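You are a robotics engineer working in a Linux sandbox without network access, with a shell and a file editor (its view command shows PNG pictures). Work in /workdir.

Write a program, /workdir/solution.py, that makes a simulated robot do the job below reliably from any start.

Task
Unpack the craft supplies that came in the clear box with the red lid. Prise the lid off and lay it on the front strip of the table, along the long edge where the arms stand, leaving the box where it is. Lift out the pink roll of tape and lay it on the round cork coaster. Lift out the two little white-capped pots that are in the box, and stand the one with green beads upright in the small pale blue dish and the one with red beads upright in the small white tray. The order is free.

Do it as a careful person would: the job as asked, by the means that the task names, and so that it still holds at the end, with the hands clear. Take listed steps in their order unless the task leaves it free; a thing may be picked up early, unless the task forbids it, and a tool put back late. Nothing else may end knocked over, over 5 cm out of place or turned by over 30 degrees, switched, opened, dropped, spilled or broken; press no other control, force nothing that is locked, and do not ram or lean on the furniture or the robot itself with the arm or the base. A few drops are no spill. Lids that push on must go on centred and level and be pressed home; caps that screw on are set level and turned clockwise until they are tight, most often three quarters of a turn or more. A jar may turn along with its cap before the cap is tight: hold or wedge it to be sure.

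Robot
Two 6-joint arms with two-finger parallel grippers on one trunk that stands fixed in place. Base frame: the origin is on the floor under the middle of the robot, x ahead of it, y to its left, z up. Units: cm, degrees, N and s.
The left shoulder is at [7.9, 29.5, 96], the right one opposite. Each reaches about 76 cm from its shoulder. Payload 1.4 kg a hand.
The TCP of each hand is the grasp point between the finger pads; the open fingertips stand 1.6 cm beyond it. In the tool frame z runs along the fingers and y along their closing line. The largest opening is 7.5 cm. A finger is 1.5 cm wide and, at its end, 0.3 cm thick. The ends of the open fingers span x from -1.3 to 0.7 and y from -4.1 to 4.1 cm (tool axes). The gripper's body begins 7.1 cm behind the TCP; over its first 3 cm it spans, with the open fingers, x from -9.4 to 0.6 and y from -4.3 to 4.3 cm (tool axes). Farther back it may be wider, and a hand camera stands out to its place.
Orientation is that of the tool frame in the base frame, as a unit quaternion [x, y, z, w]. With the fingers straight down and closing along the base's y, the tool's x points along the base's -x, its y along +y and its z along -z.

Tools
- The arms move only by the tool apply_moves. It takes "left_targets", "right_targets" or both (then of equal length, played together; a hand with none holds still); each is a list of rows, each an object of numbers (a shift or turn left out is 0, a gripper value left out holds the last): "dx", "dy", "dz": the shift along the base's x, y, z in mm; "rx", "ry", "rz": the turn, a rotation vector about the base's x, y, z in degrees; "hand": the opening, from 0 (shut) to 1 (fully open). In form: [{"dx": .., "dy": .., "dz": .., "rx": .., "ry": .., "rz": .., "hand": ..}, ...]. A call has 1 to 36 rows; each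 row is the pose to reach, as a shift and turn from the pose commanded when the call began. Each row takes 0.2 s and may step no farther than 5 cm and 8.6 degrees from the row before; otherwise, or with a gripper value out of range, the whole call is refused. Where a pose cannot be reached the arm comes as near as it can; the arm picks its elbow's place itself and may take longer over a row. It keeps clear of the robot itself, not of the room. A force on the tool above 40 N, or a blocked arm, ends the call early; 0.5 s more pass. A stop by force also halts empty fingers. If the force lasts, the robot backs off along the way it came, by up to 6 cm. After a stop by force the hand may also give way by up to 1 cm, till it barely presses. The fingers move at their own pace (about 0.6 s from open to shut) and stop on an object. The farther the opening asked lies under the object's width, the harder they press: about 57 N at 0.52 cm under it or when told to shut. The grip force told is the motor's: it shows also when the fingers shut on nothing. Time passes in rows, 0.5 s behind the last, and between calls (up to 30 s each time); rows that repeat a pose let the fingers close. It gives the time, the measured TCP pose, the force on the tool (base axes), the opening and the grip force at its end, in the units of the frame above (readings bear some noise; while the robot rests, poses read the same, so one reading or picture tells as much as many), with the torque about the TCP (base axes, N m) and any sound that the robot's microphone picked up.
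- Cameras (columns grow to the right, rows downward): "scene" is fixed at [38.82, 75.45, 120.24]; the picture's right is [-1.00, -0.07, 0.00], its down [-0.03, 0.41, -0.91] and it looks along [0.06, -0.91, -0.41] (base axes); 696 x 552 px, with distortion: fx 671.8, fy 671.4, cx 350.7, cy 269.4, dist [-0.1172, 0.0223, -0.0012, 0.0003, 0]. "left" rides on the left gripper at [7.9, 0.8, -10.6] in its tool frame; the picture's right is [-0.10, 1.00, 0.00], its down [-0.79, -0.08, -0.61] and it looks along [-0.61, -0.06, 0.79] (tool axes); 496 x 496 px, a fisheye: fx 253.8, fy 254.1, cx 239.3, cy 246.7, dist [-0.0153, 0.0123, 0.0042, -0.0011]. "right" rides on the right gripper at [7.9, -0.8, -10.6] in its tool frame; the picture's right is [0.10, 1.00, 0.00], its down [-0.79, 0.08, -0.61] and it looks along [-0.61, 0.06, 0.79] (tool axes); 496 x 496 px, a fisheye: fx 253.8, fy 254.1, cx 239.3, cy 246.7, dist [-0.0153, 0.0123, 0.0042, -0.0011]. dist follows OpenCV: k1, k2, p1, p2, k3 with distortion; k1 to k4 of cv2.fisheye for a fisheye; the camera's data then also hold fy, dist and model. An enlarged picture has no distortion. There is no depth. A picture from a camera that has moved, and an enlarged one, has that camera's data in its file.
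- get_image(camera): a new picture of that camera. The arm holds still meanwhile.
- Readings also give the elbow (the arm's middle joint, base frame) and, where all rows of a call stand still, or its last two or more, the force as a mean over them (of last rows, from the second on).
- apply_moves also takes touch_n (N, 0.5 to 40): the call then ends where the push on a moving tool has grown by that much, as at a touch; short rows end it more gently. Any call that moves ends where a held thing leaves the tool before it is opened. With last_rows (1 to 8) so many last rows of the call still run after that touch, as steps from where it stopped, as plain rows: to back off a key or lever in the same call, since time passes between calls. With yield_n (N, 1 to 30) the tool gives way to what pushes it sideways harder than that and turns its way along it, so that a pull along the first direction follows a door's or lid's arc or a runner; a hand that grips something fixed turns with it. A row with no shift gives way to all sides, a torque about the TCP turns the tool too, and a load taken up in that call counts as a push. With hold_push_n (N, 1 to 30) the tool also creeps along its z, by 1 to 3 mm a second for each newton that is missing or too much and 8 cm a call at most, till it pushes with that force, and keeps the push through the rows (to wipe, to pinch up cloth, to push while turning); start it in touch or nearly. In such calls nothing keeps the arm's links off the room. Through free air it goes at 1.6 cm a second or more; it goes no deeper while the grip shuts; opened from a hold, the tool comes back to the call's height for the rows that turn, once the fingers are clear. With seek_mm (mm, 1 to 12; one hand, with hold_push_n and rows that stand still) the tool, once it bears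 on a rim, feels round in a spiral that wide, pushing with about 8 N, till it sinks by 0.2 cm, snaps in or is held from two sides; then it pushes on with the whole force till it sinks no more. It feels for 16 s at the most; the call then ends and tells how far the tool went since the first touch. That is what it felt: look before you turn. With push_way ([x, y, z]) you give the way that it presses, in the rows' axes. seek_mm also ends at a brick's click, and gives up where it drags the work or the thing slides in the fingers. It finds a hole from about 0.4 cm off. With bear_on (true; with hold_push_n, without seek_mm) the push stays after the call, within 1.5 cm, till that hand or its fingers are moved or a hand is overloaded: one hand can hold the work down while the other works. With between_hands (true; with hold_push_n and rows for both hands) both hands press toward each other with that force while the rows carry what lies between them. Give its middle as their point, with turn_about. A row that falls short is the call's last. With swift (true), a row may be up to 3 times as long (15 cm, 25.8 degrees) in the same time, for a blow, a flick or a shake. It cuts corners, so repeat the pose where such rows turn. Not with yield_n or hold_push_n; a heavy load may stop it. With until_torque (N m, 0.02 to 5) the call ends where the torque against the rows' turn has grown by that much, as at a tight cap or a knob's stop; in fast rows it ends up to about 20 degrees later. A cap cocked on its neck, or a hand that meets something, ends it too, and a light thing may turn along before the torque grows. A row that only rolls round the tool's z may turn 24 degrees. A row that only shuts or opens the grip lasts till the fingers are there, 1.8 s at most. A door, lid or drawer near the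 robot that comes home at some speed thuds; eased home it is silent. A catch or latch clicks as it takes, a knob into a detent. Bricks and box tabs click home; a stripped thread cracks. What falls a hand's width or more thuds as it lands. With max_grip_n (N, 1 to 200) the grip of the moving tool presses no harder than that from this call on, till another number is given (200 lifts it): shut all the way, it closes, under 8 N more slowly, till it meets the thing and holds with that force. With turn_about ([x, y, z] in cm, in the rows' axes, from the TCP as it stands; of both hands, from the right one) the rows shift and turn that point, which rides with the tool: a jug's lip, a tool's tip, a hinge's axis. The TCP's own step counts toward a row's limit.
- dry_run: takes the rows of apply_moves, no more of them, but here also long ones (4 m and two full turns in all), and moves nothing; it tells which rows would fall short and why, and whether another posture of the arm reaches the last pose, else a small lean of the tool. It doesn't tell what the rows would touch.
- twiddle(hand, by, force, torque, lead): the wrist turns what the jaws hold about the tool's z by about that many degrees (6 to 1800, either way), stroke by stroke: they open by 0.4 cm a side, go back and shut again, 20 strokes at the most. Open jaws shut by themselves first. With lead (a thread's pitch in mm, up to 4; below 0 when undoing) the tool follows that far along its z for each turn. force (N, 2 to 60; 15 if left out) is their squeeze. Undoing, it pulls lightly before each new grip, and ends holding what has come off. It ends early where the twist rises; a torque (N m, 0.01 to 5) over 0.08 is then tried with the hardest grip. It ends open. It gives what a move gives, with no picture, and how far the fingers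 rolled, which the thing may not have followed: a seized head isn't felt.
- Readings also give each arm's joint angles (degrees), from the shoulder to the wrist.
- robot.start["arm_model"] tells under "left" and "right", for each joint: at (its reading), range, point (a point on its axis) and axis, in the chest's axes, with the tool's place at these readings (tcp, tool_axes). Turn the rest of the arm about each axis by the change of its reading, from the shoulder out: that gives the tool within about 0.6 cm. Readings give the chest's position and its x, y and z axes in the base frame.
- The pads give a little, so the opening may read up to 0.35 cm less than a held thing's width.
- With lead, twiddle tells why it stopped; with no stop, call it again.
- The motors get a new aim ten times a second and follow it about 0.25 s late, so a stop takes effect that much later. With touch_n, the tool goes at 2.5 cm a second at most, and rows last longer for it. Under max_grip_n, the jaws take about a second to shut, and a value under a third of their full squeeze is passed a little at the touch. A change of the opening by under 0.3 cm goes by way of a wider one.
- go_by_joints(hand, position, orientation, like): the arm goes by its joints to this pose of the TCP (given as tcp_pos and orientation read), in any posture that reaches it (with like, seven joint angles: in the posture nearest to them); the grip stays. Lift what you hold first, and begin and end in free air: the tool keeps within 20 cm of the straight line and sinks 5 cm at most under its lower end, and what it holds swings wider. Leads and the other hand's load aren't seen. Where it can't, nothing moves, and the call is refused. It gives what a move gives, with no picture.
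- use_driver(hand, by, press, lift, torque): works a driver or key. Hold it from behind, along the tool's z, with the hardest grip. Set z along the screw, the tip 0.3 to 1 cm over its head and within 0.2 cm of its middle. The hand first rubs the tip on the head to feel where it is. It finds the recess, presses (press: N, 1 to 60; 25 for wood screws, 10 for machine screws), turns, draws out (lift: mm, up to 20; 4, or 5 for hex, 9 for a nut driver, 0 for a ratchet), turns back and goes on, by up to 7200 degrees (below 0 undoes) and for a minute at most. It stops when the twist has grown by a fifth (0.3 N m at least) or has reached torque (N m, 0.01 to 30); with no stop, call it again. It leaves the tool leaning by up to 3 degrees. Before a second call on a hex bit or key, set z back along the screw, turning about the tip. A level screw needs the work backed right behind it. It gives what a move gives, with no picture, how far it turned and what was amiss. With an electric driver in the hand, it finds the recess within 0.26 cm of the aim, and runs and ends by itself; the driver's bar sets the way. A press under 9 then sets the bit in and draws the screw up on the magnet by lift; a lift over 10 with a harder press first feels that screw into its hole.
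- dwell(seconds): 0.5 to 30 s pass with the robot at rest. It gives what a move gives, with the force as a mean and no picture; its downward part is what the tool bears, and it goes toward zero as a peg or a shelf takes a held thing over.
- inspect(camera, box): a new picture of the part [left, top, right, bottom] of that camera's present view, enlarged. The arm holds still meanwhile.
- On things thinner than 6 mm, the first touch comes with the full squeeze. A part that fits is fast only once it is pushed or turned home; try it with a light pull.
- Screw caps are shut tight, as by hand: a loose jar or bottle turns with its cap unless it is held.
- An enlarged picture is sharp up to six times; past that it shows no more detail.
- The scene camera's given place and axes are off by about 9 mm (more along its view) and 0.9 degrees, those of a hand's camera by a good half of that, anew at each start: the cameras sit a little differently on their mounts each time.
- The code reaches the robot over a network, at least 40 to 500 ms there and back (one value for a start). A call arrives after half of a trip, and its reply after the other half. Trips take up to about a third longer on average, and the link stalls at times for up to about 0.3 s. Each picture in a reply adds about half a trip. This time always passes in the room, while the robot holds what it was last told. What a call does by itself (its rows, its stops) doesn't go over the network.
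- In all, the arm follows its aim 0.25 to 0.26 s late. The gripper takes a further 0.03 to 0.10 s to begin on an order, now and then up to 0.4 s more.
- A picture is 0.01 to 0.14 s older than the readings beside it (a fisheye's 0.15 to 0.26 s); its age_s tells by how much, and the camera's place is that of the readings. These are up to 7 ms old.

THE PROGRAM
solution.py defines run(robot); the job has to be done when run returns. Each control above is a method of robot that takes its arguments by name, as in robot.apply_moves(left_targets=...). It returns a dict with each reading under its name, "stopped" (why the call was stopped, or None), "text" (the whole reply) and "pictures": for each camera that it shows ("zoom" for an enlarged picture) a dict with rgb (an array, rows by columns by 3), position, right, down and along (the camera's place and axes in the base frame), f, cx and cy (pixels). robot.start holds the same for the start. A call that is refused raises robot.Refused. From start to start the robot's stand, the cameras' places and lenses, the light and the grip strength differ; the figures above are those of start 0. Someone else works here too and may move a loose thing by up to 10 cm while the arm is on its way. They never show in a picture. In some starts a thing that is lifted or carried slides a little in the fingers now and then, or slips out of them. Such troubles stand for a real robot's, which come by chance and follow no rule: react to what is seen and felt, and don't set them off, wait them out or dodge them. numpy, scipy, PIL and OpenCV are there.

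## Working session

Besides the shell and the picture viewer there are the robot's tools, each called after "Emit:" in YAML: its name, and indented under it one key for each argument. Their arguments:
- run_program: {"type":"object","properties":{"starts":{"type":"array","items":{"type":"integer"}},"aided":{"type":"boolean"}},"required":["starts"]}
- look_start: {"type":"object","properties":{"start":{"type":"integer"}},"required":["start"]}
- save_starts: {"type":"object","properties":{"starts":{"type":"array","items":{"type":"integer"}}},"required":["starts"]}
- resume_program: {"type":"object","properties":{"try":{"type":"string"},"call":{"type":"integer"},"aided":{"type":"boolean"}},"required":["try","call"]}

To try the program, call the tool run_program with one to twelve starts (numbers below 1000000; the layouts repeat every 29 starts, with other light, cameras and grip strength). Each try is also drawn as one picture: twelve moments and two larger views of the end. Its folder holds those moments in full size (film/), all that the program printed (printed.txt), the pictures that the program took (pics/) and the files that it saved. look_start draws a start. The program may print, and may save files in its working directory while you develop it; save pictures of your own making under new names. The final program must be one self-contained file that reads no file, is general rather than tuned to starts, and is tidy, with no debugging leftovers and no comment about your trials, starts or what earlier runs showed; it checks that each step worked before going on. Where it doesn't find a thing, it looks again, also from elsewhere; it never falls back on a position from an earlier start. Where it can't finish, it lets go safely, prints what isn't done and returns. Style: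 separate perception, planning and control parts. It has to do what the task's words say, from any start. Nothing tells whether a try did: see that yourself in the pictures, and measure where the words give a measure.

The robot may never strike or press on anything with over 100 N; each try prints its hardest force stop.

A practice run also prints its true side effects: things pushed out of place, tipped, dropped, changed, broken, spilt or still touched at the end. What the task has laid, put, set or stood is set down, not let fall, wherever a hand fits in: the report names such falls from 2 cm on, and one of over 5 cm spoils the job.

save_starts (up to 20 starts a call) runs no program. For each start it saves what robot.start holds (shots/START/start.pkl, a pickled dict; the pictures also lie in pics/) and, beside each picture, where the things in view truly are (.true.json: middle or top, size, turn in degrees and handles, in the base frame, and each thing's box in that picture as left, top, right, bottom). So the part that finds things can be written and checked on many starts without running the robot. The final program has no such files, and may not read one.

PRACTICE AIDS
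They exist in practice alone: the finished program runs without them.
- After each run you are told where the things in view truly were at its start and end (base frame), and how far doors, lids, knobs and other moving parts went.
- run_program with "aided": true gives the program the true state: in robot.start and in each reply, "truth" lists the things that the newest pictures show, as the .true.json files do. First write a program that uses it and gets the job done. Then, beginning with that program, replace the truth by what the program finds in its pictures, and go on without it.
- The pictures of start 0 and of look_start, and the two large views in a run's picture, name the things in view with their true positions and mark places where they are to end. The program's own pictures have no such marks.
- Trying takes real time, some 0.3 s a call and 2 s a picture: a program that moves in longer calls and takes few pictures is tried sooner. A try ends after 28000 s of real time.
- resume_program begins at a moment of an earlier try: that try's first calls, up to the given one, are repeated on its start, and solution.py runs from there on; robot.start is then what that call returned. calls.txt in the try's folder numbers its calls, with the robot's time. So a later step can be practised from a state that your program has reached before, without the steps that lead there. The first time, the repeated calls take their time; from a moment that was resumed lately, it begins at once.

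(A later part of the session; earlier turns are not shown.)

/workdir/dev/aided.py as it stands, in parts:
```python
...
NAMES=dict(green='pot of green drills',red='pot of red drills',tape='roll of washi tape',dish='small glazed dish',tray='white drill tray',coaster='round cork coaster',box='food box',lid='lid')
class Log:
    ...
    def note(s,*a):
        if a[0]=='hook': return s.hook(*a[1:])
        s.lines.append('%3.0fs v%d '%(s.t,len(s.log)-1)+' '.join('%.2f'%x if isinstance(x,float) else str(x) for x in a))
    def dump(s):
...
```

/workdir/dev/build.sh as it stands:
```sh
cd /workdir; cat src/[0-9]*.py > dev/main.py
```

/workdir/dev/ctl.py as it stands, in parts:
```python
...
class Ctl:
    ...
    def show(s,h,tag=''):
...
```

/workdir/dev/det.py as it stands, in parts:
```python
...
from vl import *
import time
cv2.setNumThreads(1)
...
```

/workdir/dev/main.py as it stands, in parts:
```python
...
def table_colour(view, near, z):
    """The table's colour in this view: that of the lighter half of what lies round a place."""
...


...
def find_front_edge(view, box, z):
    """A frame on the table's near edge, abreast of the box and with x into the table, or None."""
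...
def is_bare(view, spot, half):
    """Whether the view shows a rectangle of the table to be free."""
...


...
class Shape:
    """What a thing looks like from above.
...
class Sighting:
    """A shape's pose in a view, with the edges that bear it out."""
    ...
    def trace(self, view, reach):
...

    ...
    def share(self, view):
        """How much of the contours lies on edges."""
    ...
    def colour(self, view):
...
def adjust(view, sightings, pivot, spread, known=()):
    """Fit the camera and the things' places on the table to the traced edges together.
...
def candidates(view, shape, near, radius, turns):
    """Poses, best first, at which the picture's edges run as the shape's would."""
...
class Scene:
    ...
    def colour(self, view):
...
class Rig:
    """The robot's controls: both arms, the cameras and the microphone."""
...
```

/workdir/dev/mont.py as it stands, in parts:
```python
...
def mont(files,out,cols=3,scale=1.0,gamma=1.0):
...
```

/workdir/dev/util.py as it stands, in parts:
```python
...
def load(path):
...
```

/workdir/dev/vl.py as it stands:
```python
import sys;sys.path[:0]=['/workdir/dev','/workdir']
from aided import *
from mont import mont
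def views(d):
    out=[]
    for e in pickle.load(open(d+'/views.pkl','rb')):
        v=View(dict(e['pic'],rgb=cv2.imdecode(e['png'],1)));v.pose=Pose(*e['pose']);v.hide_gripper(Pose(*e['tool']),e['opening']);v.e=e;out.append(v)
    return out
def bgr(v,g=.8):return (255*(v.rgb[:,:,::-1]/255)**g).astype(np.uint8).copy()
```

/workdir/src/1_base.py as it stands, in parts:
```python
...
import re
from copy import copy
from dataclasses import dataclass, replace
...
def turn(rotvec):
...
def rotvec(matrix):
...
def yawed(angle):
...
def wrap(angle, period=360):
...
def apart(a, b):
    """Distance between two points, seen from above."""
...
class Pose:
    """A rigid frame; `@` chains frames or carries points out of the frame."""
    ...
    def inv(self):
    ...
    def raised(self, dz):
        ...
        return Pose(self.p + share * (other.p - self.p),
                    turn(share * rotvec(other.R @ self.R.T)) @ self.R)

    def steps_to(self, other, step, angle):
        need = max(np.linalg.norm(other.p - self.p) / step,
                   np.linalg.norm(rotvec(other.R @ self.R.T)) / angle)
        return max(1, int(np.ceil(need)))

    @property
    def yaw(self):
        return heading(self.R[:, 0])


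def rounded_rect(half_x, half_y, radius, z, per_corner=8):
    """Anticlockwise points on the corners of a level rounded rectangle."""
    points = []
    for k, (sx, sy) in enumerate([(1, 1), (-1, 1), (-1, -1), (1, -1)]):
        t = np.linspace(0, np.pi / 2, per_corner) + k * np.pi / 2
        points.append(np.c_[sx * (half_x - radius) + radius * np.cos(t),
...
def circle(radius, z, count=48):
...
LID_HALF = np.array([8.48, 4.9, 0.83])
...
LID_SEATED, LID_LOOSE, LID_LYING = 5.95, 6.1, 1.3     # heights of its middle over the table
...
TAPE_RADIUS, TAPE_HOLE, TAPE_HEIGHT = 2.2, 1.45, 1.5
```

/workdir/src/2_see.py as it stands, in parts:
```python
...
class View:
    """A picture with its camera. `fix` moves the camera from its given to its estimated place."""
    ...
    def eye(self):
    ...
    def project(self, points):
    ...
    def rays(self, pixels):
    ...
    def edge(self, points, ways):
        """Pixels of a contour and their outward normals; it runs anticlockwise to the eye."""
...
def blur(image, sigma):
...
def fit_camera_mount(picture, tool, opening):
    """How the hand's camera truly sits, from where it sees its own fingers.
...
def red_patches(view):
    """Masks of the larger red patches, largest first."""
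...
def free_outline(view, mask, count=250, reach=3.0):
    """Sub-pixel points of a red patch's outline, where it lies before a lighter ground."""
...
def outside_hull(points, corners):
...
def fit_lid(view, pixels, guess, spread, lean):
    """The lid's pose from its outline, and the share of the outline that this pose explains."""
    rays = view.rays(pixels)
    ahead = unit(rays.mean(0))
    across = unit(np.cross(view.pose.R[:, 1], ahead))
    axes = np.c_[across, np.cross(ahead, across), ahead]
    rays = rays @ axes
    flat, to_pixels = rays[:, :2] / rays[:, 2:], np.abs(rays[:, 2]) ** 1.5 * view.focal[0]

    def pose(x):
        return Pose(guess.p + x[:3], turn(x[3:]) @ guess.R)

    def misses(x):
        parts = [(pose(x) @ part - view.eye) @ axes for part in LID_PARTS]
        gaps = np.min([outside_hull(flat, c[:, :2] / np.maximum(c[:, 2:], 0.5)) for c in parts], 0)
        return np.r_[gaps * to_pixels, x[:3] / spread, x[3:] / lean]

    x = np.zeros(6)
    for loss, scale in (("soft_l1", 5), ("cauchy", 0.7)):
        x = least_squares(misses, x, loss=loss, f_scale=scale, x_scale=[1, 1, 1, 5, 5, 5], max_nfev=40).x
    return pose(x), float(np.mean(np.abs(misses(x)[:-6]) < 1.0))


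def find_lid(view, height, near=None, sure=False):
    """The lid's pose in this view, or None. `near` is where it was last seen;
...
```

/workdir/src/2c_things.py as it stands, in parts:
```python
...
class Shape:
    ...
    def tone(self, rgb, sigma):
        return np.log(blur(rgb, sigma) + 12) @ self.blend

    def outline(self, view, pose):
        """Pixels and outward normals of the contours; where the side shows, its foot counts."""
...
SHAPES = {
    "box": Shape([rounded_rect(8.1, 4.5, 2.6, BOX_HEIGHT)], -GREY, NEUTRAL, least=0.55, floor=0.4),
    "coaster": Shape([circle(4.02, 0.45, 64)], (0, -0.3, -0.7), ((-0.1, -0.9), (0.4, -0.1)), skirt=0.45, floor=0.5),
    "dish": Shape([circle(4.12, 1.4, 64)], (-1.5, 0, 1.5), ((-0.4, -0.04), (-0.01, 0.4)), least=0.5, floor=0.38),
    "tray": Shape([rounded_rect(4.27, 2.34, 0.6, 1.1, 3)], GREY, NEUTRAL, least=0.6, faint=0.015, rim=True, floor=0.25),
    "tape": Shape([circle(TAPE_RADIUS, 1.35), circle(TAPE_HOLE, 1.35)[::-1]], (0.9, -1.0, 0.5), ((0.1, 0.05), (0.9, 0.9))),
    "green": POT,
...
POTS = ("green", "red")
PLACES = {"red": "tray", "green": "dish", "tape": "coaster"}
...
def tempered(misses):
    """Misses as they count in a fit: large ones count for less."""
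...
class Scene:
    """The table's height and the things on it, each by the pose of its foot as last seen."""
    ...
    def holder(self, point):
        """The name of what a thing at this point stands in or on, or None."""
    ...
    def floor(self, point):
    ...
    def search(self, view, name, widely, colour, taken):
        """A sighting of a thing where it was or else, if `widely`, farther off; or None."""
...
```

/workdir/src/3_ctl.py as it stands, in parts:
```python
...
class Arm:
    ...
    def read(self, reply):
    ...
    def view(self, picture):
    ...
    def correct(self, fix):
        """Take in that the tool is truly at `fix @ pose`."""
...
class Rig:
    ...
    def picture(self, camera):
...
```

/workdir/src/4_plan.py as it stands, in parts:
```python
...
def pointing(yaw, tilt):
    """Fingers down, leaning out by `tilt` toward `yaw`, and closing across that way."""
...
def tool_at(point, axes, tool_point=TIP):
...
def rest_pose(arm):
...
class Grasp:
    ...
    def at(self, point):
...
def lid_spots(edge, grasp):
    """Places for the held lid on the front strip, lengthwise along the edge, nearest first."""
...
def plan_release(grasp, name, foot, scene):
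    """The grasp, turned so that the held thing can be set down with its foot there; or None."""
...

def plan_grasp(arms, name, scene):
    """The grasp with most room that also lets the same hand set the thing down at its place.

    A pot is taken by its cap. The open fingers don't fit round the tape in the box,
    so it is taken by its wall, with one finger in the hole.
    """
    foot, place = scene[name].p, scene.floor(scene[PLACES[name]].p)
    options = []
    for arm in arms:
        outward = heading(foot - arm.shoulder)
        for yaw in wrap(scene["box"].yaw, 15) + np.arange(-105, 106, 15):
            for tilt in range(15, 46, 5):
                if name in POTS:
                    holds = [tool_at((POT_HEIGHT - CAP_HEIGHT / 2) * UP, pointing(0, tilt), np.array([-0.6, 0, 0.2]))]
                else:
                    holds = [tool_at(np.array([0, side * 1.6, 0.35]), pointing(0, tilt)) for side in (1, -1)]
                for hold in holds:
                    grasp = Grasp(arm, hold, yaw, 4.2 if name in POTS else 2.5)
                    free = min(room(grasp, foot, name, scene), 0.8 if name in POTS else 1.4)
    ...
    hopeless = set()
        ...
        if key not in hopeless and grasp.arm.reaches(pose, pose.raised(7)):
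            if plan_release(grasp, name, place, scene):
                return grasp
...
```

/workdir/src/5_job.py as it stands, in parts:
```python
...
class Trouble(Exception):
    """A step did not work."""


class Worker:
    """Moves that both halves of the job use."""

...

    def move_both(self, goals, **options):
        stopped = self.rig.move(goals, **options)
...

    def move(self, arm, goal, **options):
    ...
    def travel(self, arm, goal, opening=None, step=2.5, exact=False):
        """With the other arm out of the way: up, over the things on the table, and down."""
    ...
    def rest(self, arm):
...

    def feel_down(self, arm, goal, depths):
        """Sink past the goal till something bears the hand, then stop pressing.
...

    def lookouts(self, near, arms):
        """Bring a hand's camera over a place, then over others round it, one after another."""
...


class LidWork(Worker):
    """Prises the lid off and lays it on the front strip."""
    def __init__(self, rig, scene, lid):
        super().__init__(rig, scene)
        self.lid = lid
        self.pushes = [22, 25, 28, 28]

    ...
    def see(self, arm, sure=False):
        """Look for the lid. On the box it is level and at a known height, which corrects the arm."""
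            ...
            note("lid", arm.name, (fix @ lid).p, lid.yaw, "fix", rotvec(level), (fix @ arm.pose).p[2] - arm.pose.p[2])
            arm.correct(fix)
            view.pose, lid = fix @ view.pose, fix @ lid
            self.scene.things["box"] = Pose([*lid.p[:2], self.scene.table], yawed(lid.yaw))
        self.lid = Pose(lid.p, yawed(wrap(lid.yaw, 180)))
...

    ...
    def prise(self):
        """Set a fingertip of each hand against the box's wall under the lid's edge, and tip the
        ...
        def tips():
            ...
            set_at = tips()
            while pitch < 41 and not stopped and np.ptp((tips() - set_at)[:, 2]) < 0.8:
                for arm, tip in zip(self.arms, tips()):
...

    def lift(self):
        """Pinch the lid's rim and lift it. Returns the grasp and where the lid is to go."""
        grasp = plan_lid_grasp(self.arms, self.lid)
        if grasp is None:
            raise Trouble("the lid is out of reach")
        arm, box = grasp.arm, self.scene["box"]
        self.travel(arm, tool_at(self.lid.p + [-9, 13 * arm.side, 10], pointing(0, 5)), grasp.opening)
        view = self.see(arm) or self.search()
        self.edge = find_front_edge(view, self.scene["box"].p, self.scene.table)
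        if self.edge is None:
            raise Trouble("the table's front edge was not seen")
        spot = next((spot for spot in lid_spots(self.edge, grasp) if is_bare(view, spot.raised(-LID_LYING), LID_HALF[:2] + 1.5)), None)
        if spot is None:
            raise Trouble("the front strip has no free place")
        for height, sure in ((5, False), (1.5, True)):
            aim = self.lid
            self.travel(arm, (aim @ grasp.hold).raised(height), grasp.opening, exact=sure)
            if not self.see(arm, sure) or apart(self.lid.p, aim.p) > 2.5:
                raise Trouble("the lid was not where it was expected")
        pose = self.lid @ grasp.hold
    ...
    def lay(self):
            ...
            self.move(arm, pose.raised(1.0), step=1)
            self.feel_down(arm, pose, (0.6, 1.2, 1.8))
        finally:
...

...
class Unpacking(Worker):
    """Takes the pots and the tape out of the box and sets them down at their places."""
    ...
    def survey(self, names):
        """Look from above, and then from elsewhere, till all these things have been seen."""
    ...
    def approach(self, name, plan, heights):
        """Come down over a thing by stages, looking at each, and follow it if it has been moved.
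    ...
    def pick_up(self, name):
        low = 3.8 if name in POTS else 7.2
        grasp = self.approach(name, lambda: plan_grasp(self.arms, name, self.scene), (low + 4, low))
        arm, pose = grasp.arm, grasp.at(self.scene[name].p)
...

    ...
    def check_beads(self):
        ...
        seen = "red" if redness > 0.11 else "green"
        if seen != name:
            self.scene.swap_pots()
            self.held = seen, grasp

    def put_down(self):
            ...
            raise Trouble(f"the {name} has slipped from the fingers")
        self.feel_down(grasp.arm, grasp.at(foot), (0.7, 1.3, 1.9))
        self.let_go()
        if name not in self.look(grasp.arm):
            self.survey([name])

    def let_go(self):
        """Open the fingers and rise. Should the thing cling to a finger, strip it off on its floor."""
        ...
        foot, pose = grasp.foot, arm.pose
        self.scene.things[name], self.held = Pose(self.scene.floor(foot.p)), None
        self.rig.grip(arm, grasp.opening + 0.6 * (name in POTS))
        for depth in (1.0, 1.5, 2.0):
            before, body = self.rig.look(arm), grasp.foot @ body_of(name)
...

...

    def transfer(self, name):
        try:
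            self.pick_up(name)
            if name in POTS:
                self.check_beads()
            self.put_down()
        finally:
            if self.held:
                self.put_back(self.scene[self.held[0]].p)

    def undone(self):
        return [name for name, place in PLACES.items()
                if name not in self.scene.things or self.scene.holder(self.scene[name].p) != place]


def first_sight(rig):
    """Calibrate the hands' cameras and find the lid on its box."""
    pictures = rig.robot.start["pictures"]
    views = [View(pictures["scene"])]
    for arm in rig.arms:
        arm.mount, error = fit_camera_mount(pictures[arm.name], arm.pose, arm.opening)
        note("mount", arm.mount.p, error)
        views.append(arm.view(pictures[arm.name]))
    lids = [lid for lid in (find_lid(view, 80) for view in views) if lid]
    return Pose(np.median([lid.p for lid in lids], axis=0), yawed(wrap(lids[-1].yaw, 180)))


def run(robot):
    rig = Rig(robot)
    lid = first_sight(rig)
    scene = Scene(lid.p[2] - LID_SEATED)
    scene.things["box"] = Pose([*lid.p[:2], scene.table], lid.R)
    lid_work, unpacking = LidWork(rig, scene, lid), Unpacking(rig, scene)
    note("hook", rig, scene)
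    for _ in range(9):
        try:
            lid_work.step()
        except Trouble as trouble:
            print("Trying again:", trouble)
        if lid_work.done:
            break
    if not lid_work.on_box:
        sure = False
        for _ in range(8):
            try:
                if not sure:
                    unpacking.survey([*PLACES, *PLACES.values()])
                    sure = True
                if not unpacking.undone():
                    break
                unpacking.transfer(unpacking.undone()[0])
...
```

```bash
cd /workdir && cut -c1-150 runs/023_start5/notes.txt | grep -v TRUE; grep -v -e TRUE -e look runs/023_start9/notes.txt | cut -c1-150 
```

```text
  0s v-1 mount [0.06 0.42 0.22] 0.18
  0s v-1 mount [ 0.11 -0.17 -0.8 ] 0.15
  5s v0 lid left [41.57  1.13 79.  ] 0.42 fix [ 0.76 -2.71  0.  ] -0.56
  5s v1 lid right [41.31  3.01 79.  ] -0.08 fix [ 0.69 -0.09  0.  ] -0.46
  7s v2 lid left [41.56  1.01 79.  ] 0.73 fix [0.13 0.16 0.  ] 0.06
  7s v3 lid right [41.34  2.79 79.  ] 0.19 fix [0.3  0.03 0.  ] -0.09
 13s v3 under [ 0.02  4.63 -1.44  0.1  -4.51 -1.35]
 15s v3 press 10 None [-0.1   4.26 -1.37 -0.03 -4.2  -1.25] []
 17s v3 press 17.80 None [-0.1   4.26 -1.26  0.01 -4.34 -1.32] []
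 19s v3 press 25.60 None [-0.11  4.3  -1.19  0.05 -4.41 -1.27] []
 21s v3 press 33.40 None [-0.05  4.34 -1.15  0.14 -4.51 -1.23] []
 23s v3 press 41.20 None [ 0.15  4.42 -1.61  0.39 -4.48 -1.09] ['pop']
 25s v3 press 41.20 None [ 0.22  5.01 -1.52  0.28 -4.89 -1.28] ['pop']
 36s v5 lid left [42.69  2.61 79.15] -1.50 fix [-1.39 -2.39  0.  ] -0.49
 36s v5 PRINT Trying again: the table's front edge was not seen
 39s v6 lid left [41.58  2.38 79.15] -1.35 fix [0.18 0.38 0.  ] 0.40
 41s v7 lid left [41.42  2.46 79.15] -1.61 fix [-1.46  0.01  0.  ] -0.76
 42s v8 lid left [41.41  2.5  79.15] -1.64 fix [-0.46 -0.02  0.  ] -0.05
 45s v8 lid down [ 0.04 -0.03  0.08]
 47s v8 lid grip 1.08 ['pop']
 58s v8 feel 0.60 [0.07 0.01 0.07]
 62s v9 lid laid [ 6.64 18.9   1.23]
 66s v10 look left ['coaster', 'dish', 'green', 'red', 'tape', 'tray'] [ 0.    0.   -0.16] [ 0.87 -0.37 -0.17]
 66s v10 plan red left -1.64 20.00
 71s v11 look left ['coaster', 'dish', 'green', 'red', 'tape', 'tray'] [ 0.09 -0.38  0.16] [-0.39  0.19 -0.44]
 73s v12 look left ['green', 'red', 'tape'] [ 0.17 -0.07  0.01] [2.35 0.17 0.92]
 78s v12 down [ 0.16 -0.21  0.42] room 0.77
 80s v12 grip 3.04
 83s v13 beads red 0.24
 83s v13 plan tray left -19.37 20.00
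 85s v14 look left ['dish', 'tray'] [-0.34  0.17  0.27] [-2.25  0.88  4.09]
 87s v15 look left ['tray'] [-0.06 -0.1   0.22] [ 0.53  0.43 -0.05]
 90s v15 feel 0.70 [ 0.21 -0.18  0.39]
 94s v17 cling -0.15 [-0.11 -0.07  1.62]
 96s v18 look left ['dish', 'red', 'tray'] [-0.14  0.16 -0.28] [-0.11 -0.04  0.73]
 96s v18 plan green right 58.36 25.00
105s v19 look right ['coaster', 'dish', 'green', 'tape'] [ 0.02  0.74 -0.68] [ 0.55 -1.06 -3.51]
107s v20 look right ['coaster', 'green', 'tape'] [-0.1   0.05  0.02] [ 0.38 -0.15  0.36]
110s v20 down [0.05 0.12 0.03] room 0.93
112s v20 grip 3.01
117s v21 beads green -0.07
117s v21 plan dish right 32.69 25.00
119s v22 look right ['coaster', 'dish', 'tray'] [-0.24  0.03  0.43] [ 0.66 -0.21  2.83]
122s v23 look right ['dish'] [-0.21 -0.31 -0.46] [-1.85  1.52 -0.1 ]
128s v23 feel 0.70 [0.28 0.17 0.03]
132s v25 cling -0.10 [0.16 0.18 2.12]
134s v26 look right ['coaster', 'dish', 'green', 'tray'] [ 0.01 -0.14 -0.25] [ 1.22  0.4  -0.19]
134s v26 plan tape right 88.36 15.00
138s v27 look right ['dish', 'green', 'tape', 'tray'] [0.07 0.61 0.14] [ 0.63 -0.98 -1.62]
141s v28 look right ['dish', 'tape'] [-0.24  0.12  0.03] [-0.27 -0.31  0.26]
145s v28 down [0.1  0.16 0.26] room 1.74
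148s v28 grip 0.90
151s v28 plan coaster right 22.97 15.00
156s v29 look right ['coaster', 'dish'] [-0.23 -0.23 -0.  ] [ 1.49 -0.77  1.15]
160s v30 look right ['coaster'] [ 0.    0.19 -0.03] [ 0.05  0.23 -0.08]
163s v30 feel 0.70 [ 0.03  0.09 -0.13]
167s v32 cling -0.08 [-0.11 -0.02  1.34]
169s v33 look right ['coaster', 'dish'] [-0.01 -0.1  -0.11] [0.06 0.41 0.09]
171s v34 look right ['coaster', 'dish', 'green', 'tray'] [-0.26  0.1   0.11] [-0.45 -0.08 -0.39]
173s v35 look right ['dish', 'green', 'tray'] [-0.29  0.01 -0.11] [0.34 0.3  0.29]
176s v36 look right [] [0. 0. 0.] [0. 0. 0.]
184s v37 look left ['coaster', 'dish', 'green', 'red'] [ 0.64 -0.03  0.89] [-0.06 -1.22 -2.98]
192s v38 look right ['coaster', 'tape'] [ 0.01 -0.22  0.08] [ 0.28 -0.2  -1.09]
  0s v-1 mount [-0.54  0.62  0.38] 0.15
  0s v-1 mount [-0.62  0.04  0.03] 0.15
  5s v0 lid left [40.52 -3.59 79.69] -1.38 fix [1.99 2.3  0.  ] -0.04
  5s v1 lid right [40.65 -2.31 79.69] -0.19 fix [0.91 0.88 0.  ] -0.14
  7s v2 lid left [40.55 -3.53 79.69] -1.54 fix [-0.41  0.    0.  ] -0.03
  7s v3 lid right [40.67 -2.41 79.69] -0.10 fix [-0.01 -0.02  0.  ] -0.13
 11s v3 under [ 0.02  4.49 -1.38 -0.06 -4.5  -1.38]
 13s v3 press 10 None [-0.14  4.09 -1.39 -0.19 -4.06 -1.4 ] []
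 15s v3 press 17.80 None [ 0.01  4.02 -1.22 -0.07 -4.04 -1.45] []
 17s v3 press 25.60 None [ 0.09  3.88 -1.13  0.05 -4.04 -1.41] []
 19s v3 press 33.40 None [ 0.2   3.78 -1.12  0.19 -4.03 -1.39] []
 21s v3 press 41.20 None [ 0.26  3.71 -1.13  0.27 -4.01 -1.36] ['pop']
 23s v3 press 41.20 None [ 0.18  4.36 -1.16  0.1  -4.76 -1.23] ['pop']
 32s v4 lid right [41.31 -3.04 79.84] -1.78 fix [-0.36  1.95  0.  ] 0.24
 35s v5 lid right [41.09 -3.   79.84] -1.77 fix [-1.47 -1.2   0.  ] -0.06
 36s v6 lid right [41.13 -3.16 79.84] -2.03 fix [0.02 0.26 0.  ] -0.03
 41s v6 lid down [-0.08  0.1   0.12]
 43s v6 lid grip 1.06 ['pop']
 54s v6 feel 0.60 [ 0.1  -0.11  0.24]
 59s v7 lid laid [  7.05 -19.3    1.34]
 63s v8 plan red left -2.03 20.00
 81s v10 down [ 0.16 -0.22  0.44] room 0.89
 83s v10 grip 3.06
 86s v11 beads red -0.03
 91s v11 feel 0.70 [ 0.27 -0.21 -0.06]
 96s v13 cling 0.07 [-0.07  0.04  1.5 ]
 98s v13 PRINT Trying again: no way to reach the dish
105s v14 plan red left -2.03 20.00
120s v16 down [ 0.12 -0.11  0.57] room 0.98
122s v16 grip 3.08
124s v17 beads red 0.23
124s v17 plan tray left -23.19 20.00
134s v19 feel 0.70 [ 0.22 -0.06  0.33]
138s v21 cling -0.15 [-0.07  0.02  1.18]
140s v22 plan green right 57.97 20.00
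154s v24 down [-0.06  0.01  0.  ] room 0.99
156s v24 grip 3.00
160s v25 beads green -0.03
160s v25 plan dish right 18.42 20.00
172s v27 feel 0.70 [ 0.31  0.09 -0.15]
177s v29 cling -0.21 [0.16 0.06 1.77]
179s v30 plan tape right 87.97 15.00
190s v32 down [0.08 0.1  0.07] room 1.29
193s v32 grip 1.01
196s v32 plan coaster right 17.50 15.00
207s v34 feel 0.70 [-0.01  0.08 -0.1 ]
211s v36 cling -0.07 [0.05 0.05 1.73]
```

```bash
cd /workdir && cat > dev/show.py <<'E'
from det import *
# usage: show.py cols scale run:view ...
ims=[];C={}
for a in sys.argv[3:]:
    d,ks=a.split(':');d='runs/'+d;vs=C.setdefault(d,views(d))
    for k in map(int,ks.split(',')):
        im=bgr(vs[k]);cv2.putText(im,d[5:]+' v%d'%k,(5,20),0,.6,(0,255,255),2);ims.append(im)
mont(ims,'/tmp/m.png',int(sys.argv[1]),float(sys.argv[2]))
E
python dev/show.py 3 1 023_start5:4,5,33
```

```text
(no output)
```

View /tmp/m.png

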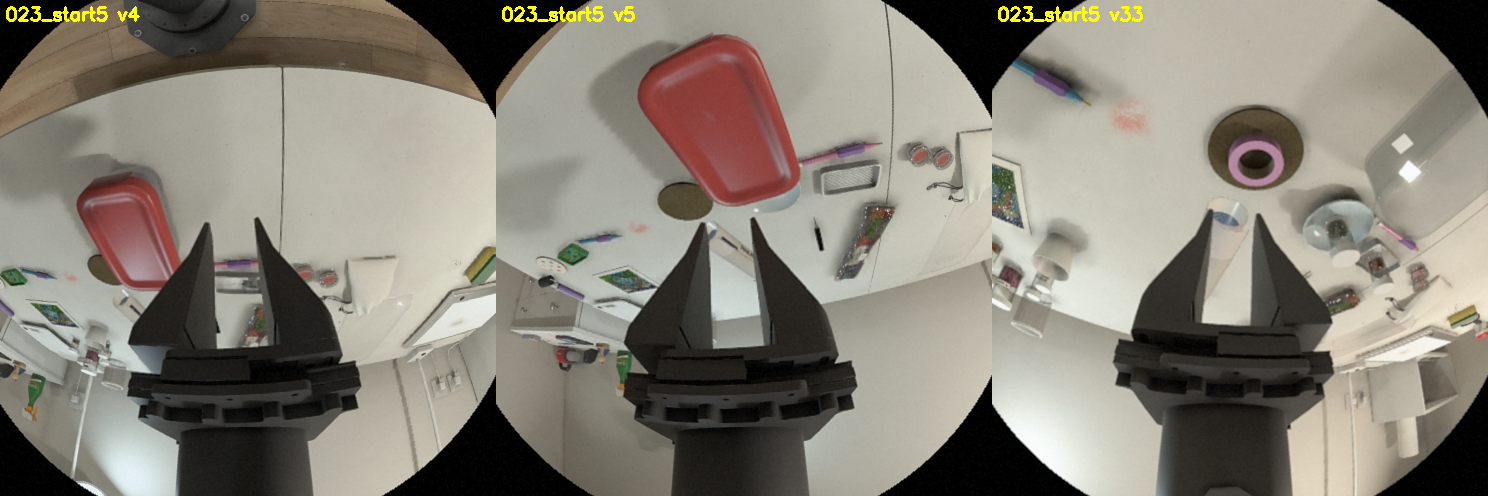

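```bash
cd /workdir && cat > dev/t.py <<'E'
from det import *
vs=views('runs/023_start5');v=vs[4]
g=Pose(v.e['box'][0]+6*UP)
m=red_patches(v)[0];px=free_outline(v,m);p,e=fit_lid(v,px,g,2,4);print(len(px),p.p,rotvec(p.R),e)
im=cv2.resize(bgr(v)[150:310,50:210],None,fx=4,fy=4,interpolation=cv2.INTER_CUBIC)
for q in px:cv2.circle(im,tuple(((q-[50,150])*4+1.5).round().astype(int)),1,(0,255,0),-1)
for q in v.project(p@np.vstack(LID_PARTS)):cv2.circle(im,tuple(((q-[50,150])*4+1.5).round().astype(int)),1,(255,0,0),-1)
cv2.imwrite('/tmp/m.png',im)
sh=SHAPES['tape']
for off in (12,40,100):
  Shape.tone=lambda s,rgb,sg:np.log(blur(rgb,sg)+off)@s.blend*(1+off/100)
  for d,ks in (('023_start5',(33,34,38,27,28,12)),('023_start9',(37,31,32,10))):
    vs=views('runs/'+d)
    for k in ks:
        v=vs[k];near=v.e['things']['tape'][0];col=table_colour(v,near,near[2]);o=[]
        for pose in candidates(v,sh,near,4,[0])[:1]:
            s,tr=Sighting(sh,pose),copy(v);t=np.log(s.colour(v)/col)
            for r in(5,3):s.trace(tr,r);adjust(tr,[s],pose.p+sh.top*UP,1.2)
            m=s.misses(tr,s.pose);n=len(m)//2
            print(off,d,k,t[[0,2]]-t[1],'%.2f'%s.share(tr),np.median(m[:n]).round(2),np.median(m[-n//2:]).round(2),(np.abs(m)<1.4).mean().round(2))
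E
python dev/t.py
```

```text
257 [41.69  1.3  76.59] [-20.08   1.71  -0.58] 0.5291828793774319
12 023_start5 33 [0.32 0.29] 0.44 -0.32 -1.33 0.68
12 023_start5 34 [0.32 0.28] 0.42 -0.25 -1.55 0.55
12 023_start5 38 [0.29 0.26] 0.61 -0.29 -0.88 0.73
12 023_start5 27 [0.33 0.28] 0.96 -0.11 0.02 0.98
12 023_start5 28 [0.33 0.28] 0.98 -0.11 -0.0 0.98
12 023_start5 12 [0.31 0.27] 1.00 0.02 0.17 1.0
12 023_start9 37 [0.33 0.3 ] 0.44 -0.31 -1.39 0.79
12 023_start9 31 [0.34 0.31] 0.96 -0.13 -0.08 1.0
12 023_start9 32 [0.33 0.3 ] 0.97 -0.07 -0.01 0.99
12 023_start9 10 [0.22 0.21] 0.95 -0.06 -0.06 0.95
40 023_start5 33 [0.32 0.29] 0.54 -0.3 -1.03 0.96
40 023_start5 34 [0.32 0.28] 0.46 -0.27 -1.23 0.91
40 023_start5 38 [0.29 0.26] 0.68 -0.3 -0.56 0.77
40 023_start5 27 [0.33 0.28] 0.99 -0.06 0.06 1.0
40 023_start5 28 [0.33 0.28] 0.99 -0.06 0.01 1.0
40 023_start5 12 [0.31 0.27] 1.00 0.11 0.23 1.0
40 023_start9 37 [0.33 0.3 ] 0.61 -0.31 -0.98 0.97
40 023_start9 31 [0.34 0.31] 0.99 -0.09 0.04 1.0
40 023_start9 32 [0.33 0.3 ] 0.98 -0.01 0.13 1.0
40 023_start9 10 [0.22 0.21] 0.94 0.02 0.02 0.96
100 023_start5 33 [0.32 0.29] 0.95 -0.26 -0.64 0.97
100 023_start5 34 [0.32 0.28] 0.79 -0.31 -0.88 0.96
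100 023_start5 38 [0.29 0.26] 0.76 -0.27 -0.37 0.98
100 023_start5 27 [0.33 0.28] 1.00 -0.03 0.08 1.0
100 023_start5 28 [0.33 0.28] 0.99 -0.01 0.11 1.0
100 023_start5 12 [0.31 0.27] 1.00 0.2 0.39 1.0
100 023_start9 37 [0.33 0.3 ] 0.95 -0.29 -0.6 0.97
100 023_start9 31 [0.34 0.31] 1.00 -0.03 0.1 1.0
100 023_start9 32 [0.33 0.3 ] 0.98 0.07 0.17 1.0
100 023_start9 10 [0.22 0.21] 0.94 0.05 0.08 0.96
```

View /tmp/m.png

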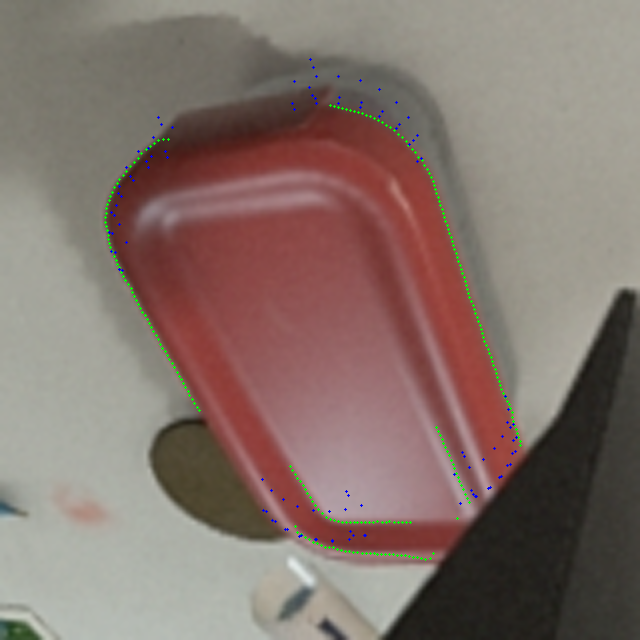

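```bash
cd /workdir && python - <<'E'
s=open('src/2_see.py').read()
s=s.replace('''np.abs(rays[:, 2]) ** 1.5 * view.focal[0]
''','''np.abs(rays[:, 2]) ** 1.5 * view.focal[0]
    outermost = outside_hull(flat, flat) * to_pixels > -5        # glare may have eaten into the patch
    flat, to_pixels = flat[outermost], to_pixels[outermost]
''')
open('src/2_see.py','w').write(s)
s=open('src/2c_things.py').read()
s=s.replace("return np.log(blur(rgb, sigma) + 12) @ self.blend","return 1.7 * np.log(blur(rgb, sigma) + 90) @ self.blend")
open('src/2c_things.py','w').write(s)
E
sh dev/build.sh
cat > dev/calib.py <<'E'
from det import *
NAMES.pop('lid');G={};V={}
for d in sys.argv[1:]:
    V[d]=vs=views(d)
    for k,v in enumerate(vs):
        tr=v.e['truth']
        if tr['lid']['centre'][2]>77 or v.e['tool'][0][2]-v.e['table']<8: continue
        sc=Scene(v.e['table']);ts={n:tr.get(NAMES[n]) for n in SHAPES}
        sc.things={n:Pose([*t['centre'][:2],t['foot_top_z'][0]-74+sc.table],yawed(t['yaw'])) for n,t in ts.items() if t and t['foot_top_z'][0]<74.7 and t['tilt']<2}
        held=[n for n in PLACES if n not in sc.things]
        if held: continue
        true=dict(sc.things);col=sc.colour(v);g=[]
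        for n in true:
            if n=='box':continue
            s=sc.search(v,n,False,col,[])
            if s and apart(s.pose.p,true[n].p)<2.2 and s.shown.mean()>.9: g.append((n,s,true[n].p))
        if len(g)>=4:G[d,k]=g
print(len(G))
def shape(n,p):
    kind='pot' if n in POTS else n;sh=SHAPES[n];P=sh.points.copy();r=np.linalg.norm(P[:,:2],axis=1)
    if kind=='pot': P[:,:2]*=(1+p[0]/r)[:,None];P[:,2]+=p[1]
    if kind=='tape': P[:,:2]*=(1+np.where(r>1.8,p[2],p[3])/r)[:,None];P[:,2]+=p[4]
    if kind=='dish': P[:,:2]*=(1+p[5]/r)[:,None];P[:,2]+=p[6]
    if kind=='coaster': P[:,:2]*=(1+p[7]/r)[:,None]
    if kind=='tray': P[:,0]*=1+p[8]/4.28;P[:,1]*=1+p[9]/2.28;P[:,2]+=p[10]
    s=copy(sh);s.points=P;return s
def res(key,cam,p):
    v=V[key[0]][key[1]];p0=Pose(*v.e['pose']);v.pose=Pose(p0.p+cam[:3],turn(cam[3:6])@p0.R);r=[]
    for j,(n,s,foot) in enumerate(G[key]):
        px,nr=shape(n,p).outline(v,Pose(foot+np.r_[cam[6+2*j:8+2*j],0],yawed(s.pose.yaw+cam[5]*(n=='tray'))))
        r.append(tempered(((px-s.found)*s.normals).sum(1)[s.valid]/.7))
    return np.concatenate(r+[cam[6:]/0.02])
p=np.zeros(11);cams={k:np.zeros(6+2*len(g)) for k,g in G.items()}
for it in range(4):
    H=np.eye(11)*25;b=-25*p
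    for key in G:
        cams[key]=c=least_squares(lambda c:res(key,c,p),cams[key],max_nfev=15).x;r=res(key,c,p)
        Jp=np.array([(res(key,c,p+1e-3*e)-r)/1e-3 for e in np.eye(11)]).T;Jc=np.array([(res(key,c+1e-3*e,p)-r)/1e-3 for e in np.eye(len(c))]).T
        Jp=Jp-Jc@np.linalg.lstsq(Jc,Jp,rcond=None)[0];H+=Jp.T@Jp;b-=Jp.T@r
    p=p+np.linalg.solve(H,b);print(p)
print('cap r,h; tape ro,ri,h; dish r,h; coaster r; tray x,y,h')
E
python dev/calib.py runs/019_start0 runs/019_start1 runs/020_start{3,4,6,8} runs/023_start*
```

```text
33
[ 0.    0.06 -0.    0.    0.16 -0.01  0.04  0.02 -0.01  0.   -0.  ]
[ 0.    0.08 -0.    0.    0.18 -0.02  0.04  0.02 -0.01  0.   -0.  ]
[ 0.    0.08 -0.    0.    0.19 -0.02  0.05  0.02 -0.01  0.    0.  ]
[ 0.    0.08 -0.    0.    0.19 -0.02  0.05  0.02 -0.01  0.    0.  ]
cap r,h; tape ro,ri,h; dish r,h; coaster r; tray x,y,h
```

```bash
cd /workdir && python - <<'E'
def sub(f,*pairs):
    s=open(f).read()
    for a,b in pairs:
        assert a in s,a
        s=s.replace(a,b)
    open(f,'w').write(s)
sub('src/2c_things.py',("circle(TAPE_RADIUS, 1.35), circle(TAPE_HOLE, 1.35)[::-1]], (0.9, -1.0, 0.5), ((0.1, 0.05), (0.9, 0.9))),","circle(TAPE_RADIUS, TAPE_HEIGHT), circle(TAPE_HOLE, TAPE_HEIGHT)[::-1]],\n                  (0.9, -1.0, 0.5), ((0.1, 0.05), (0.9, 0.9)), least=0.45),"),
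 ("circle(4.12, 1.4, 64)","circle(4.1, 1.45, 64)"),("circle(4.02, 0.45, 64)","circle(4.04, 0.45, 64)"))
sub('src/4_plan.py',("def plan_grasp(arms, name, scene):","def plan_grasp(arms, name, places, scene):"),
 ("set the thing down at its place.","set the thing down at these places."),
 ("foot, place = scene[name].p, scene.floor(scene[PLACES[name]].p)\n    options = []","foot, options = scene[name].p, []"),
 ("if plan_release(grasp, name, place, scene):","if all(plan_release(grasp, name, scene.floor(scene[place].p), scene) for place in places):"))
s=open('src/5_job.py').read()
a=s.index("    def feel_down");b=s.index("    def lookouts")
s=s[:a]+'''    def set_down(self, arm, goal):
        """Sink slowly a little past the goal, so that the load is borne, and stop pressing."""
        self.move(arm, goal.raised(-0.4), step=0.4, touching=True)
        note("set", arm.pose.p - goal.p)
        self.move(arm, arm.pose, touching=True)

'''+s[b:]
a=s.index("def first_sight")
s=s[:a]+'''def first_sight(rig):
    """Calibrate the hands' cameras and find the lid on its box, from elsewhere if need be."""
    pictures = rig.robot.start["pictures"]
    for arm in rig.arms:
        mount, error = fit_camera_mount(pictures[arm.name], arm.pose, arm.opening)
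        note("mount", mount.p, error)
        arm.mount = mount if error < 0.6 else Pose()
    shoulder = rig.arms[0].shoulder[2]
    for ahead, aside in ((10, -8), (18, 8), (0, 5), (0, 0)):
        views = [View(pictures["scene"])] + [arm.view(pictures[arm.name]) for arm in rig.arms]
        lids = [lid for lid in (find_lid_below(view, shoulder) for view in views) if lid]
        if lids:
            return Pose(np.median([lid.p for lid in lids], axis=0), yawed(wrap(lids[-1].yaw, 180)))
        rig.move({arm: Pose(rest_pose(arm).p + [ahead, aside * arm.side, 0], pointing(0, 15)) for arm in rig.arms})
        pictures = {camera: rig.picture(camera) for camera in ("scene", "left", "right")}
    return None


def run(robot):
    rig = Rig(robot)
    lid = first_sight(rig)
    if lid is None:
        print("Nothing is done: the box with the red lid was not found.")
        return
    scene = Scene(lid.p[2] - LID_SEATED)
    scene.things["box"] = Pose([*lid.p[:2], scene.table], lid.R)
    note("hook", rig, scene)
    lid_work, unpacking = LidWork(rig, scene, lid), Unpacking(rig, scene)
    lid_work.persist(8)
    if not lid_work.on_box:
        unpacking.persist(10)
    unpacking.clear_hands()
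    left = lid_work.undone() + unpacking.undone()
    print("Not done: " + ", ".join(left) if left else "All is done.")
'''
open('src/5_job.py','w').write(s)
sub('src/5_job.py',
('''    def move_both(self''','''    def persist(self, troubles):
        """Take step after step till nothing is left to do or too many have gone wrong."""
        for _ in range(troubles + 6):
            try:
                if not self.step():
                    return
            except (Trouble, self.rig.robot.Refused) as trouble:
                print("A step failed:", trouble)
                troubles -= 1
                if not troubles:
                    return

    def clear_hands(self):
        for arm in self.arms:
            with suppress(Trouble, self.rig.robot.Refused):
                self.rest(arm)

    def move_both(self'''),
("        self.lid = lid\n        self.pushes","        self.lid, self.edge = lid, None\n        self.pushes"),
("while pitch < 41 and not stopped and np.ptp((tips() - set_at)[:, 2]) < 0.8:","while pitch < (41 if self.loose else 48) and not stopped and np.ptp((tips() - set_at)[:, 2]) < 0.9:"),
('''        arm, box = grasp.arm, self.scene["box"]
        self.travel(arm, tool_at(self.lid.p + [-9, 13 * arm.side, 10], pointing(0, 5)), grasp.opening)
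        view = self.see(arm) or self.search()
        self.edge = find_front_edge(view, self.scene["box"].p, self.scene.table)
        if self.edge is None:
            raise Trouble("the table's front edge was not seen")
        spot = next((spot for spot in lid_spots(self.edge, grasp) if is_bare(view, spot.raised(-LID_LYING), LID_HALF[:2] + 1.5)), None)
        if spot is None:
            raise Trouble("the front strip has no free place")
''','''        arm, spot = grasp.arm, self.find_spot(grasp)
'''),
('''    def lift(self):''','''    def find_spot(self, grasp):
        """Look at the table's front edge, and choose a free place along it."""
        arm = grasp.arm
        for back, aside in ((9, 13), (5, 20), (14, 16)):
            over = self.scene["box"].p + [-back, aside * arm.side, 16]
            self.travel(arm, tool_at(over, pointing(0, 5)), grasp.opening)
            view = self.see(arm) or self.rig.look(arm)
            self.edge = find_front_edge(view, self.scene["box"].p, self.scene.table) or self.edge
            for spot in lid_spots(self.edge, grasp) if self.edge else []:
                if is_bare(view, spot.raised(-LID_LYING), LID_HALF[:2] + 1.2):
                    return spot
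        raise Trouble("no free place was seen on the table's front strip")

    def lift(self):'''),
('''            if not self.see(arm, sure) or apart(self.lid.p, aim.p) > 2.5:
''','''            seen = self.see(arm, sure)
            if not seen:
                self.search()
            if not seen or apart(self.lid.p, aim.p) > 2.5:
'''),
("self.feel_down(arm, pose, (0.6, 1.2, 1.8))","self.set_down(arm, pose.raised(-0.2))"),
('''    @property
    def done(self):
        return not self.on_box and LID_HALF[1] < (self.edge.inv() @ self.lid.p)[0] < LID_HALF[1] + 5

    def step(self):
        if self.on_box and not self.loose:
            self.prise()
        else:
            self.lay()
''','''    def undone(self):
        laid = not self.on_box and self.edge and LID_HALF[1] < (self.edge.inv() @ self.lid.p)[0] < LID_HALF[1] + 5
        return [] if laid else ["lid on the front strip"]

    def step(self):
        if not self.undone():
            return False
        if self.on_box and not self.loose:
            self.prise()
            if not self.loose:
                raise Trouble("the lid has not come loose")
        else:
            self.lay()
        return True
'''),
('''the grasp

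    def look''','''the grasp
        self.unsure = set(SHAPES) - {"box"}      # what has to be seen (again) before it counts
        self.beads_seen = False
        self.tries = dict.fromkeys(PLACES, 0)

    def look'''),
("        arm.correct(fix)\n        if first","        arm.correct(fix)\n        self.unsure -= seen\n        if first"),
("grasp = self.approach(name, lambda: plan_grasp(self.arms, name, self.scene), (low + 4, low))",
 '''own = [PLACES[name]]
        either = [PLACES[pot] for pot in POTS] if name in POTS and not self.beads_seen else own
        grasp = self.approach(name, lambda: plan_grasp(self.arms, name, either, self.scene)
                              or plan_grasp(self.arms, name, own, self.scene), (low + 4, low))'''),
("        if seen != name:\n","        self.beads_seen = True\n        if seen != name:\n"),
("        self.feel_down(grasp.arm, grasp.at(foot), (0.7, 1.3, 1.9))\n        self.let_go()\n        if name not in self.look(grasp.arm):\n            self.survey([name])","        note(\"over\", name, place)\n        self.set_down(grasp.arm, grasp.at(foot))\n        self.let_go()\n        self.look(grasp.arm)"),
("self.feel_down(grasp.arm, grasp.at(foot), (0.7, 1.3, 1.9))","self.set_down(grasp.arm, grasp.at(foot))"),
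("        self.scene.things[name], self.held = Pose(self.scene.floor(foot.p)), None\n","        self.scene.things[name], self.held = Pose(self.scene.floor(foot.p)), None\n        self.unsure.add(name)\n"),
('''    def transfer(self, name):
        try:''','''    def transfer(self, name):
        self.tries[name] += 1
        try:'''),
('''            self.put_down()
        finally:
''','''            self.put_down()
        except Trouble:
            self.unsure |= set(PLACES)
            raise
        finally:
'''),
('''    def undone(self):
        return [name for name, place in PLACES.items()
                if name not in self.scene.things or self.scene.holder(self.scene[name].p) != place]
''','''    def in_place(self, name):
        return not {name, PLACES[name]} & self.unsure and self.scene.holder(self.scene[name].p) == PLACES[name]

    def undone(self):
        return [f"{TITLES[name]} at the {place}" for name, place in PLACES.items() if not self.in_place(name)]

    def step(self):
        """Move the next thing. After the last one, all are looked at once more."""
        if self.unsure:
            with suppress(Trouble):
                self.survey(self.unsure)
        ready = [name for name in PLACES if not self.in_place(name) and not {name, PLACES[name]} & self.unsure]
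        if ready:
            self.transfer(min(ready, key=self.tries.get))
            if all(self.scene.holder(self.scene[name].p) == PLACES[name] for name in PLACES if name in self.scene.things):
                self.unsure = set(SHAPES) - {"box"}
        elif self.unsure:
            raise Trouble("not seen: " + ", ".join(sorted(self.unsure)))
        return bool(ready)
'''),
('''    """A step did not work."""
''','''    """A step did not work."""


TITLES = {"red": "pot of red beads", "green": "pot of green beads", "tape": "roll of tape"}
'''))
sub('src/1_base.py',("from copy import copy","from contextlib import suppress\nfrom copy import copy"))
open('src/2_see.py','a').write('''

def find_lid_below(view, ceiling):
    """The lid's pose when its height is not known yet, or None."""
    for height in ceiling - np.arange(5, 45, 5):
        lid = find_lid(view, height)
        if lid:
            for _ in range(2):
                lid = find_lid(view, lid.p[2], lid) or lid
            return lid
    return None
''')
sub('dev/aided.py',("        s.lines.append(","""        if a[0]=='over': s.pair=a[1:]
        if a[0] in('over','set','cling') and s.truth and getattr(s,'pair',None):
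            t,p=(s.truth[NAMES[n]] for n in s.pair);a+=('| true',np.subtract(t['centre'],p['centre'])[:2],t['foot_top_z'][0],t['tilt'])
        s.lines.append("""))
E
sh dev/build.sh; cat > dev/t.py <<'E'
from det import *
class R:pass
for k in range(0,29,2):
    r=R();r.start=pickle.load(open('shots/%d/start.pkl'%k,'rb'));rig=Rig(r);main.note=lambda*a:0;t0=time.time()
    lid=first_sight(rig);tr=[t for t in json.load(open('shots/%d/pics/000_scene.true.json'%k))['things'] if t['name']=='lid'][0]
    print(k,lid.p-tr['centre'],round(lid.yaw),round(time.time()-t0,1),end=' | ')
E
sed -i 's/^import time/import time,json/' dev/det.py; python dev/t.py
```

```text
0 [-0.75 -1.07 -0.43] -1 1.0 | 2 [-0.31 -0.3  -0.93] -1 1.5 | 4 [ 0.09 -0.03 -0.86] 0 1.3 | 6 [ 0.36 -0.7  -1.3 ] -1 1.1 | 8 [-1.2   1.44 -0.23] -3 2.1 | 10 [-0.16  0.81 -0.17] 1 1.3 | 12 [-1.25 -1.3   0.89] 3 1.3 | 14 [-0.75  0.82  0.13] -1 0.8 | 16 [-0.59  0.1  -0.16] -8 1.6 | 18 [ 0.37 -0.79  0.03] -1 0.7 | 20 [ 0.19 -0.71  0.07] -2 0.9 | 22 [ 0.44  0.66 -1.12] 3 1.0 | 24 [-0.92 -0.76 -0.55] -1 1.1 | 26 [ 0.38  0.16 -1.08] 2 1.5 | 28 [0.23 0.22 0.84] 0 1.4 | 
```

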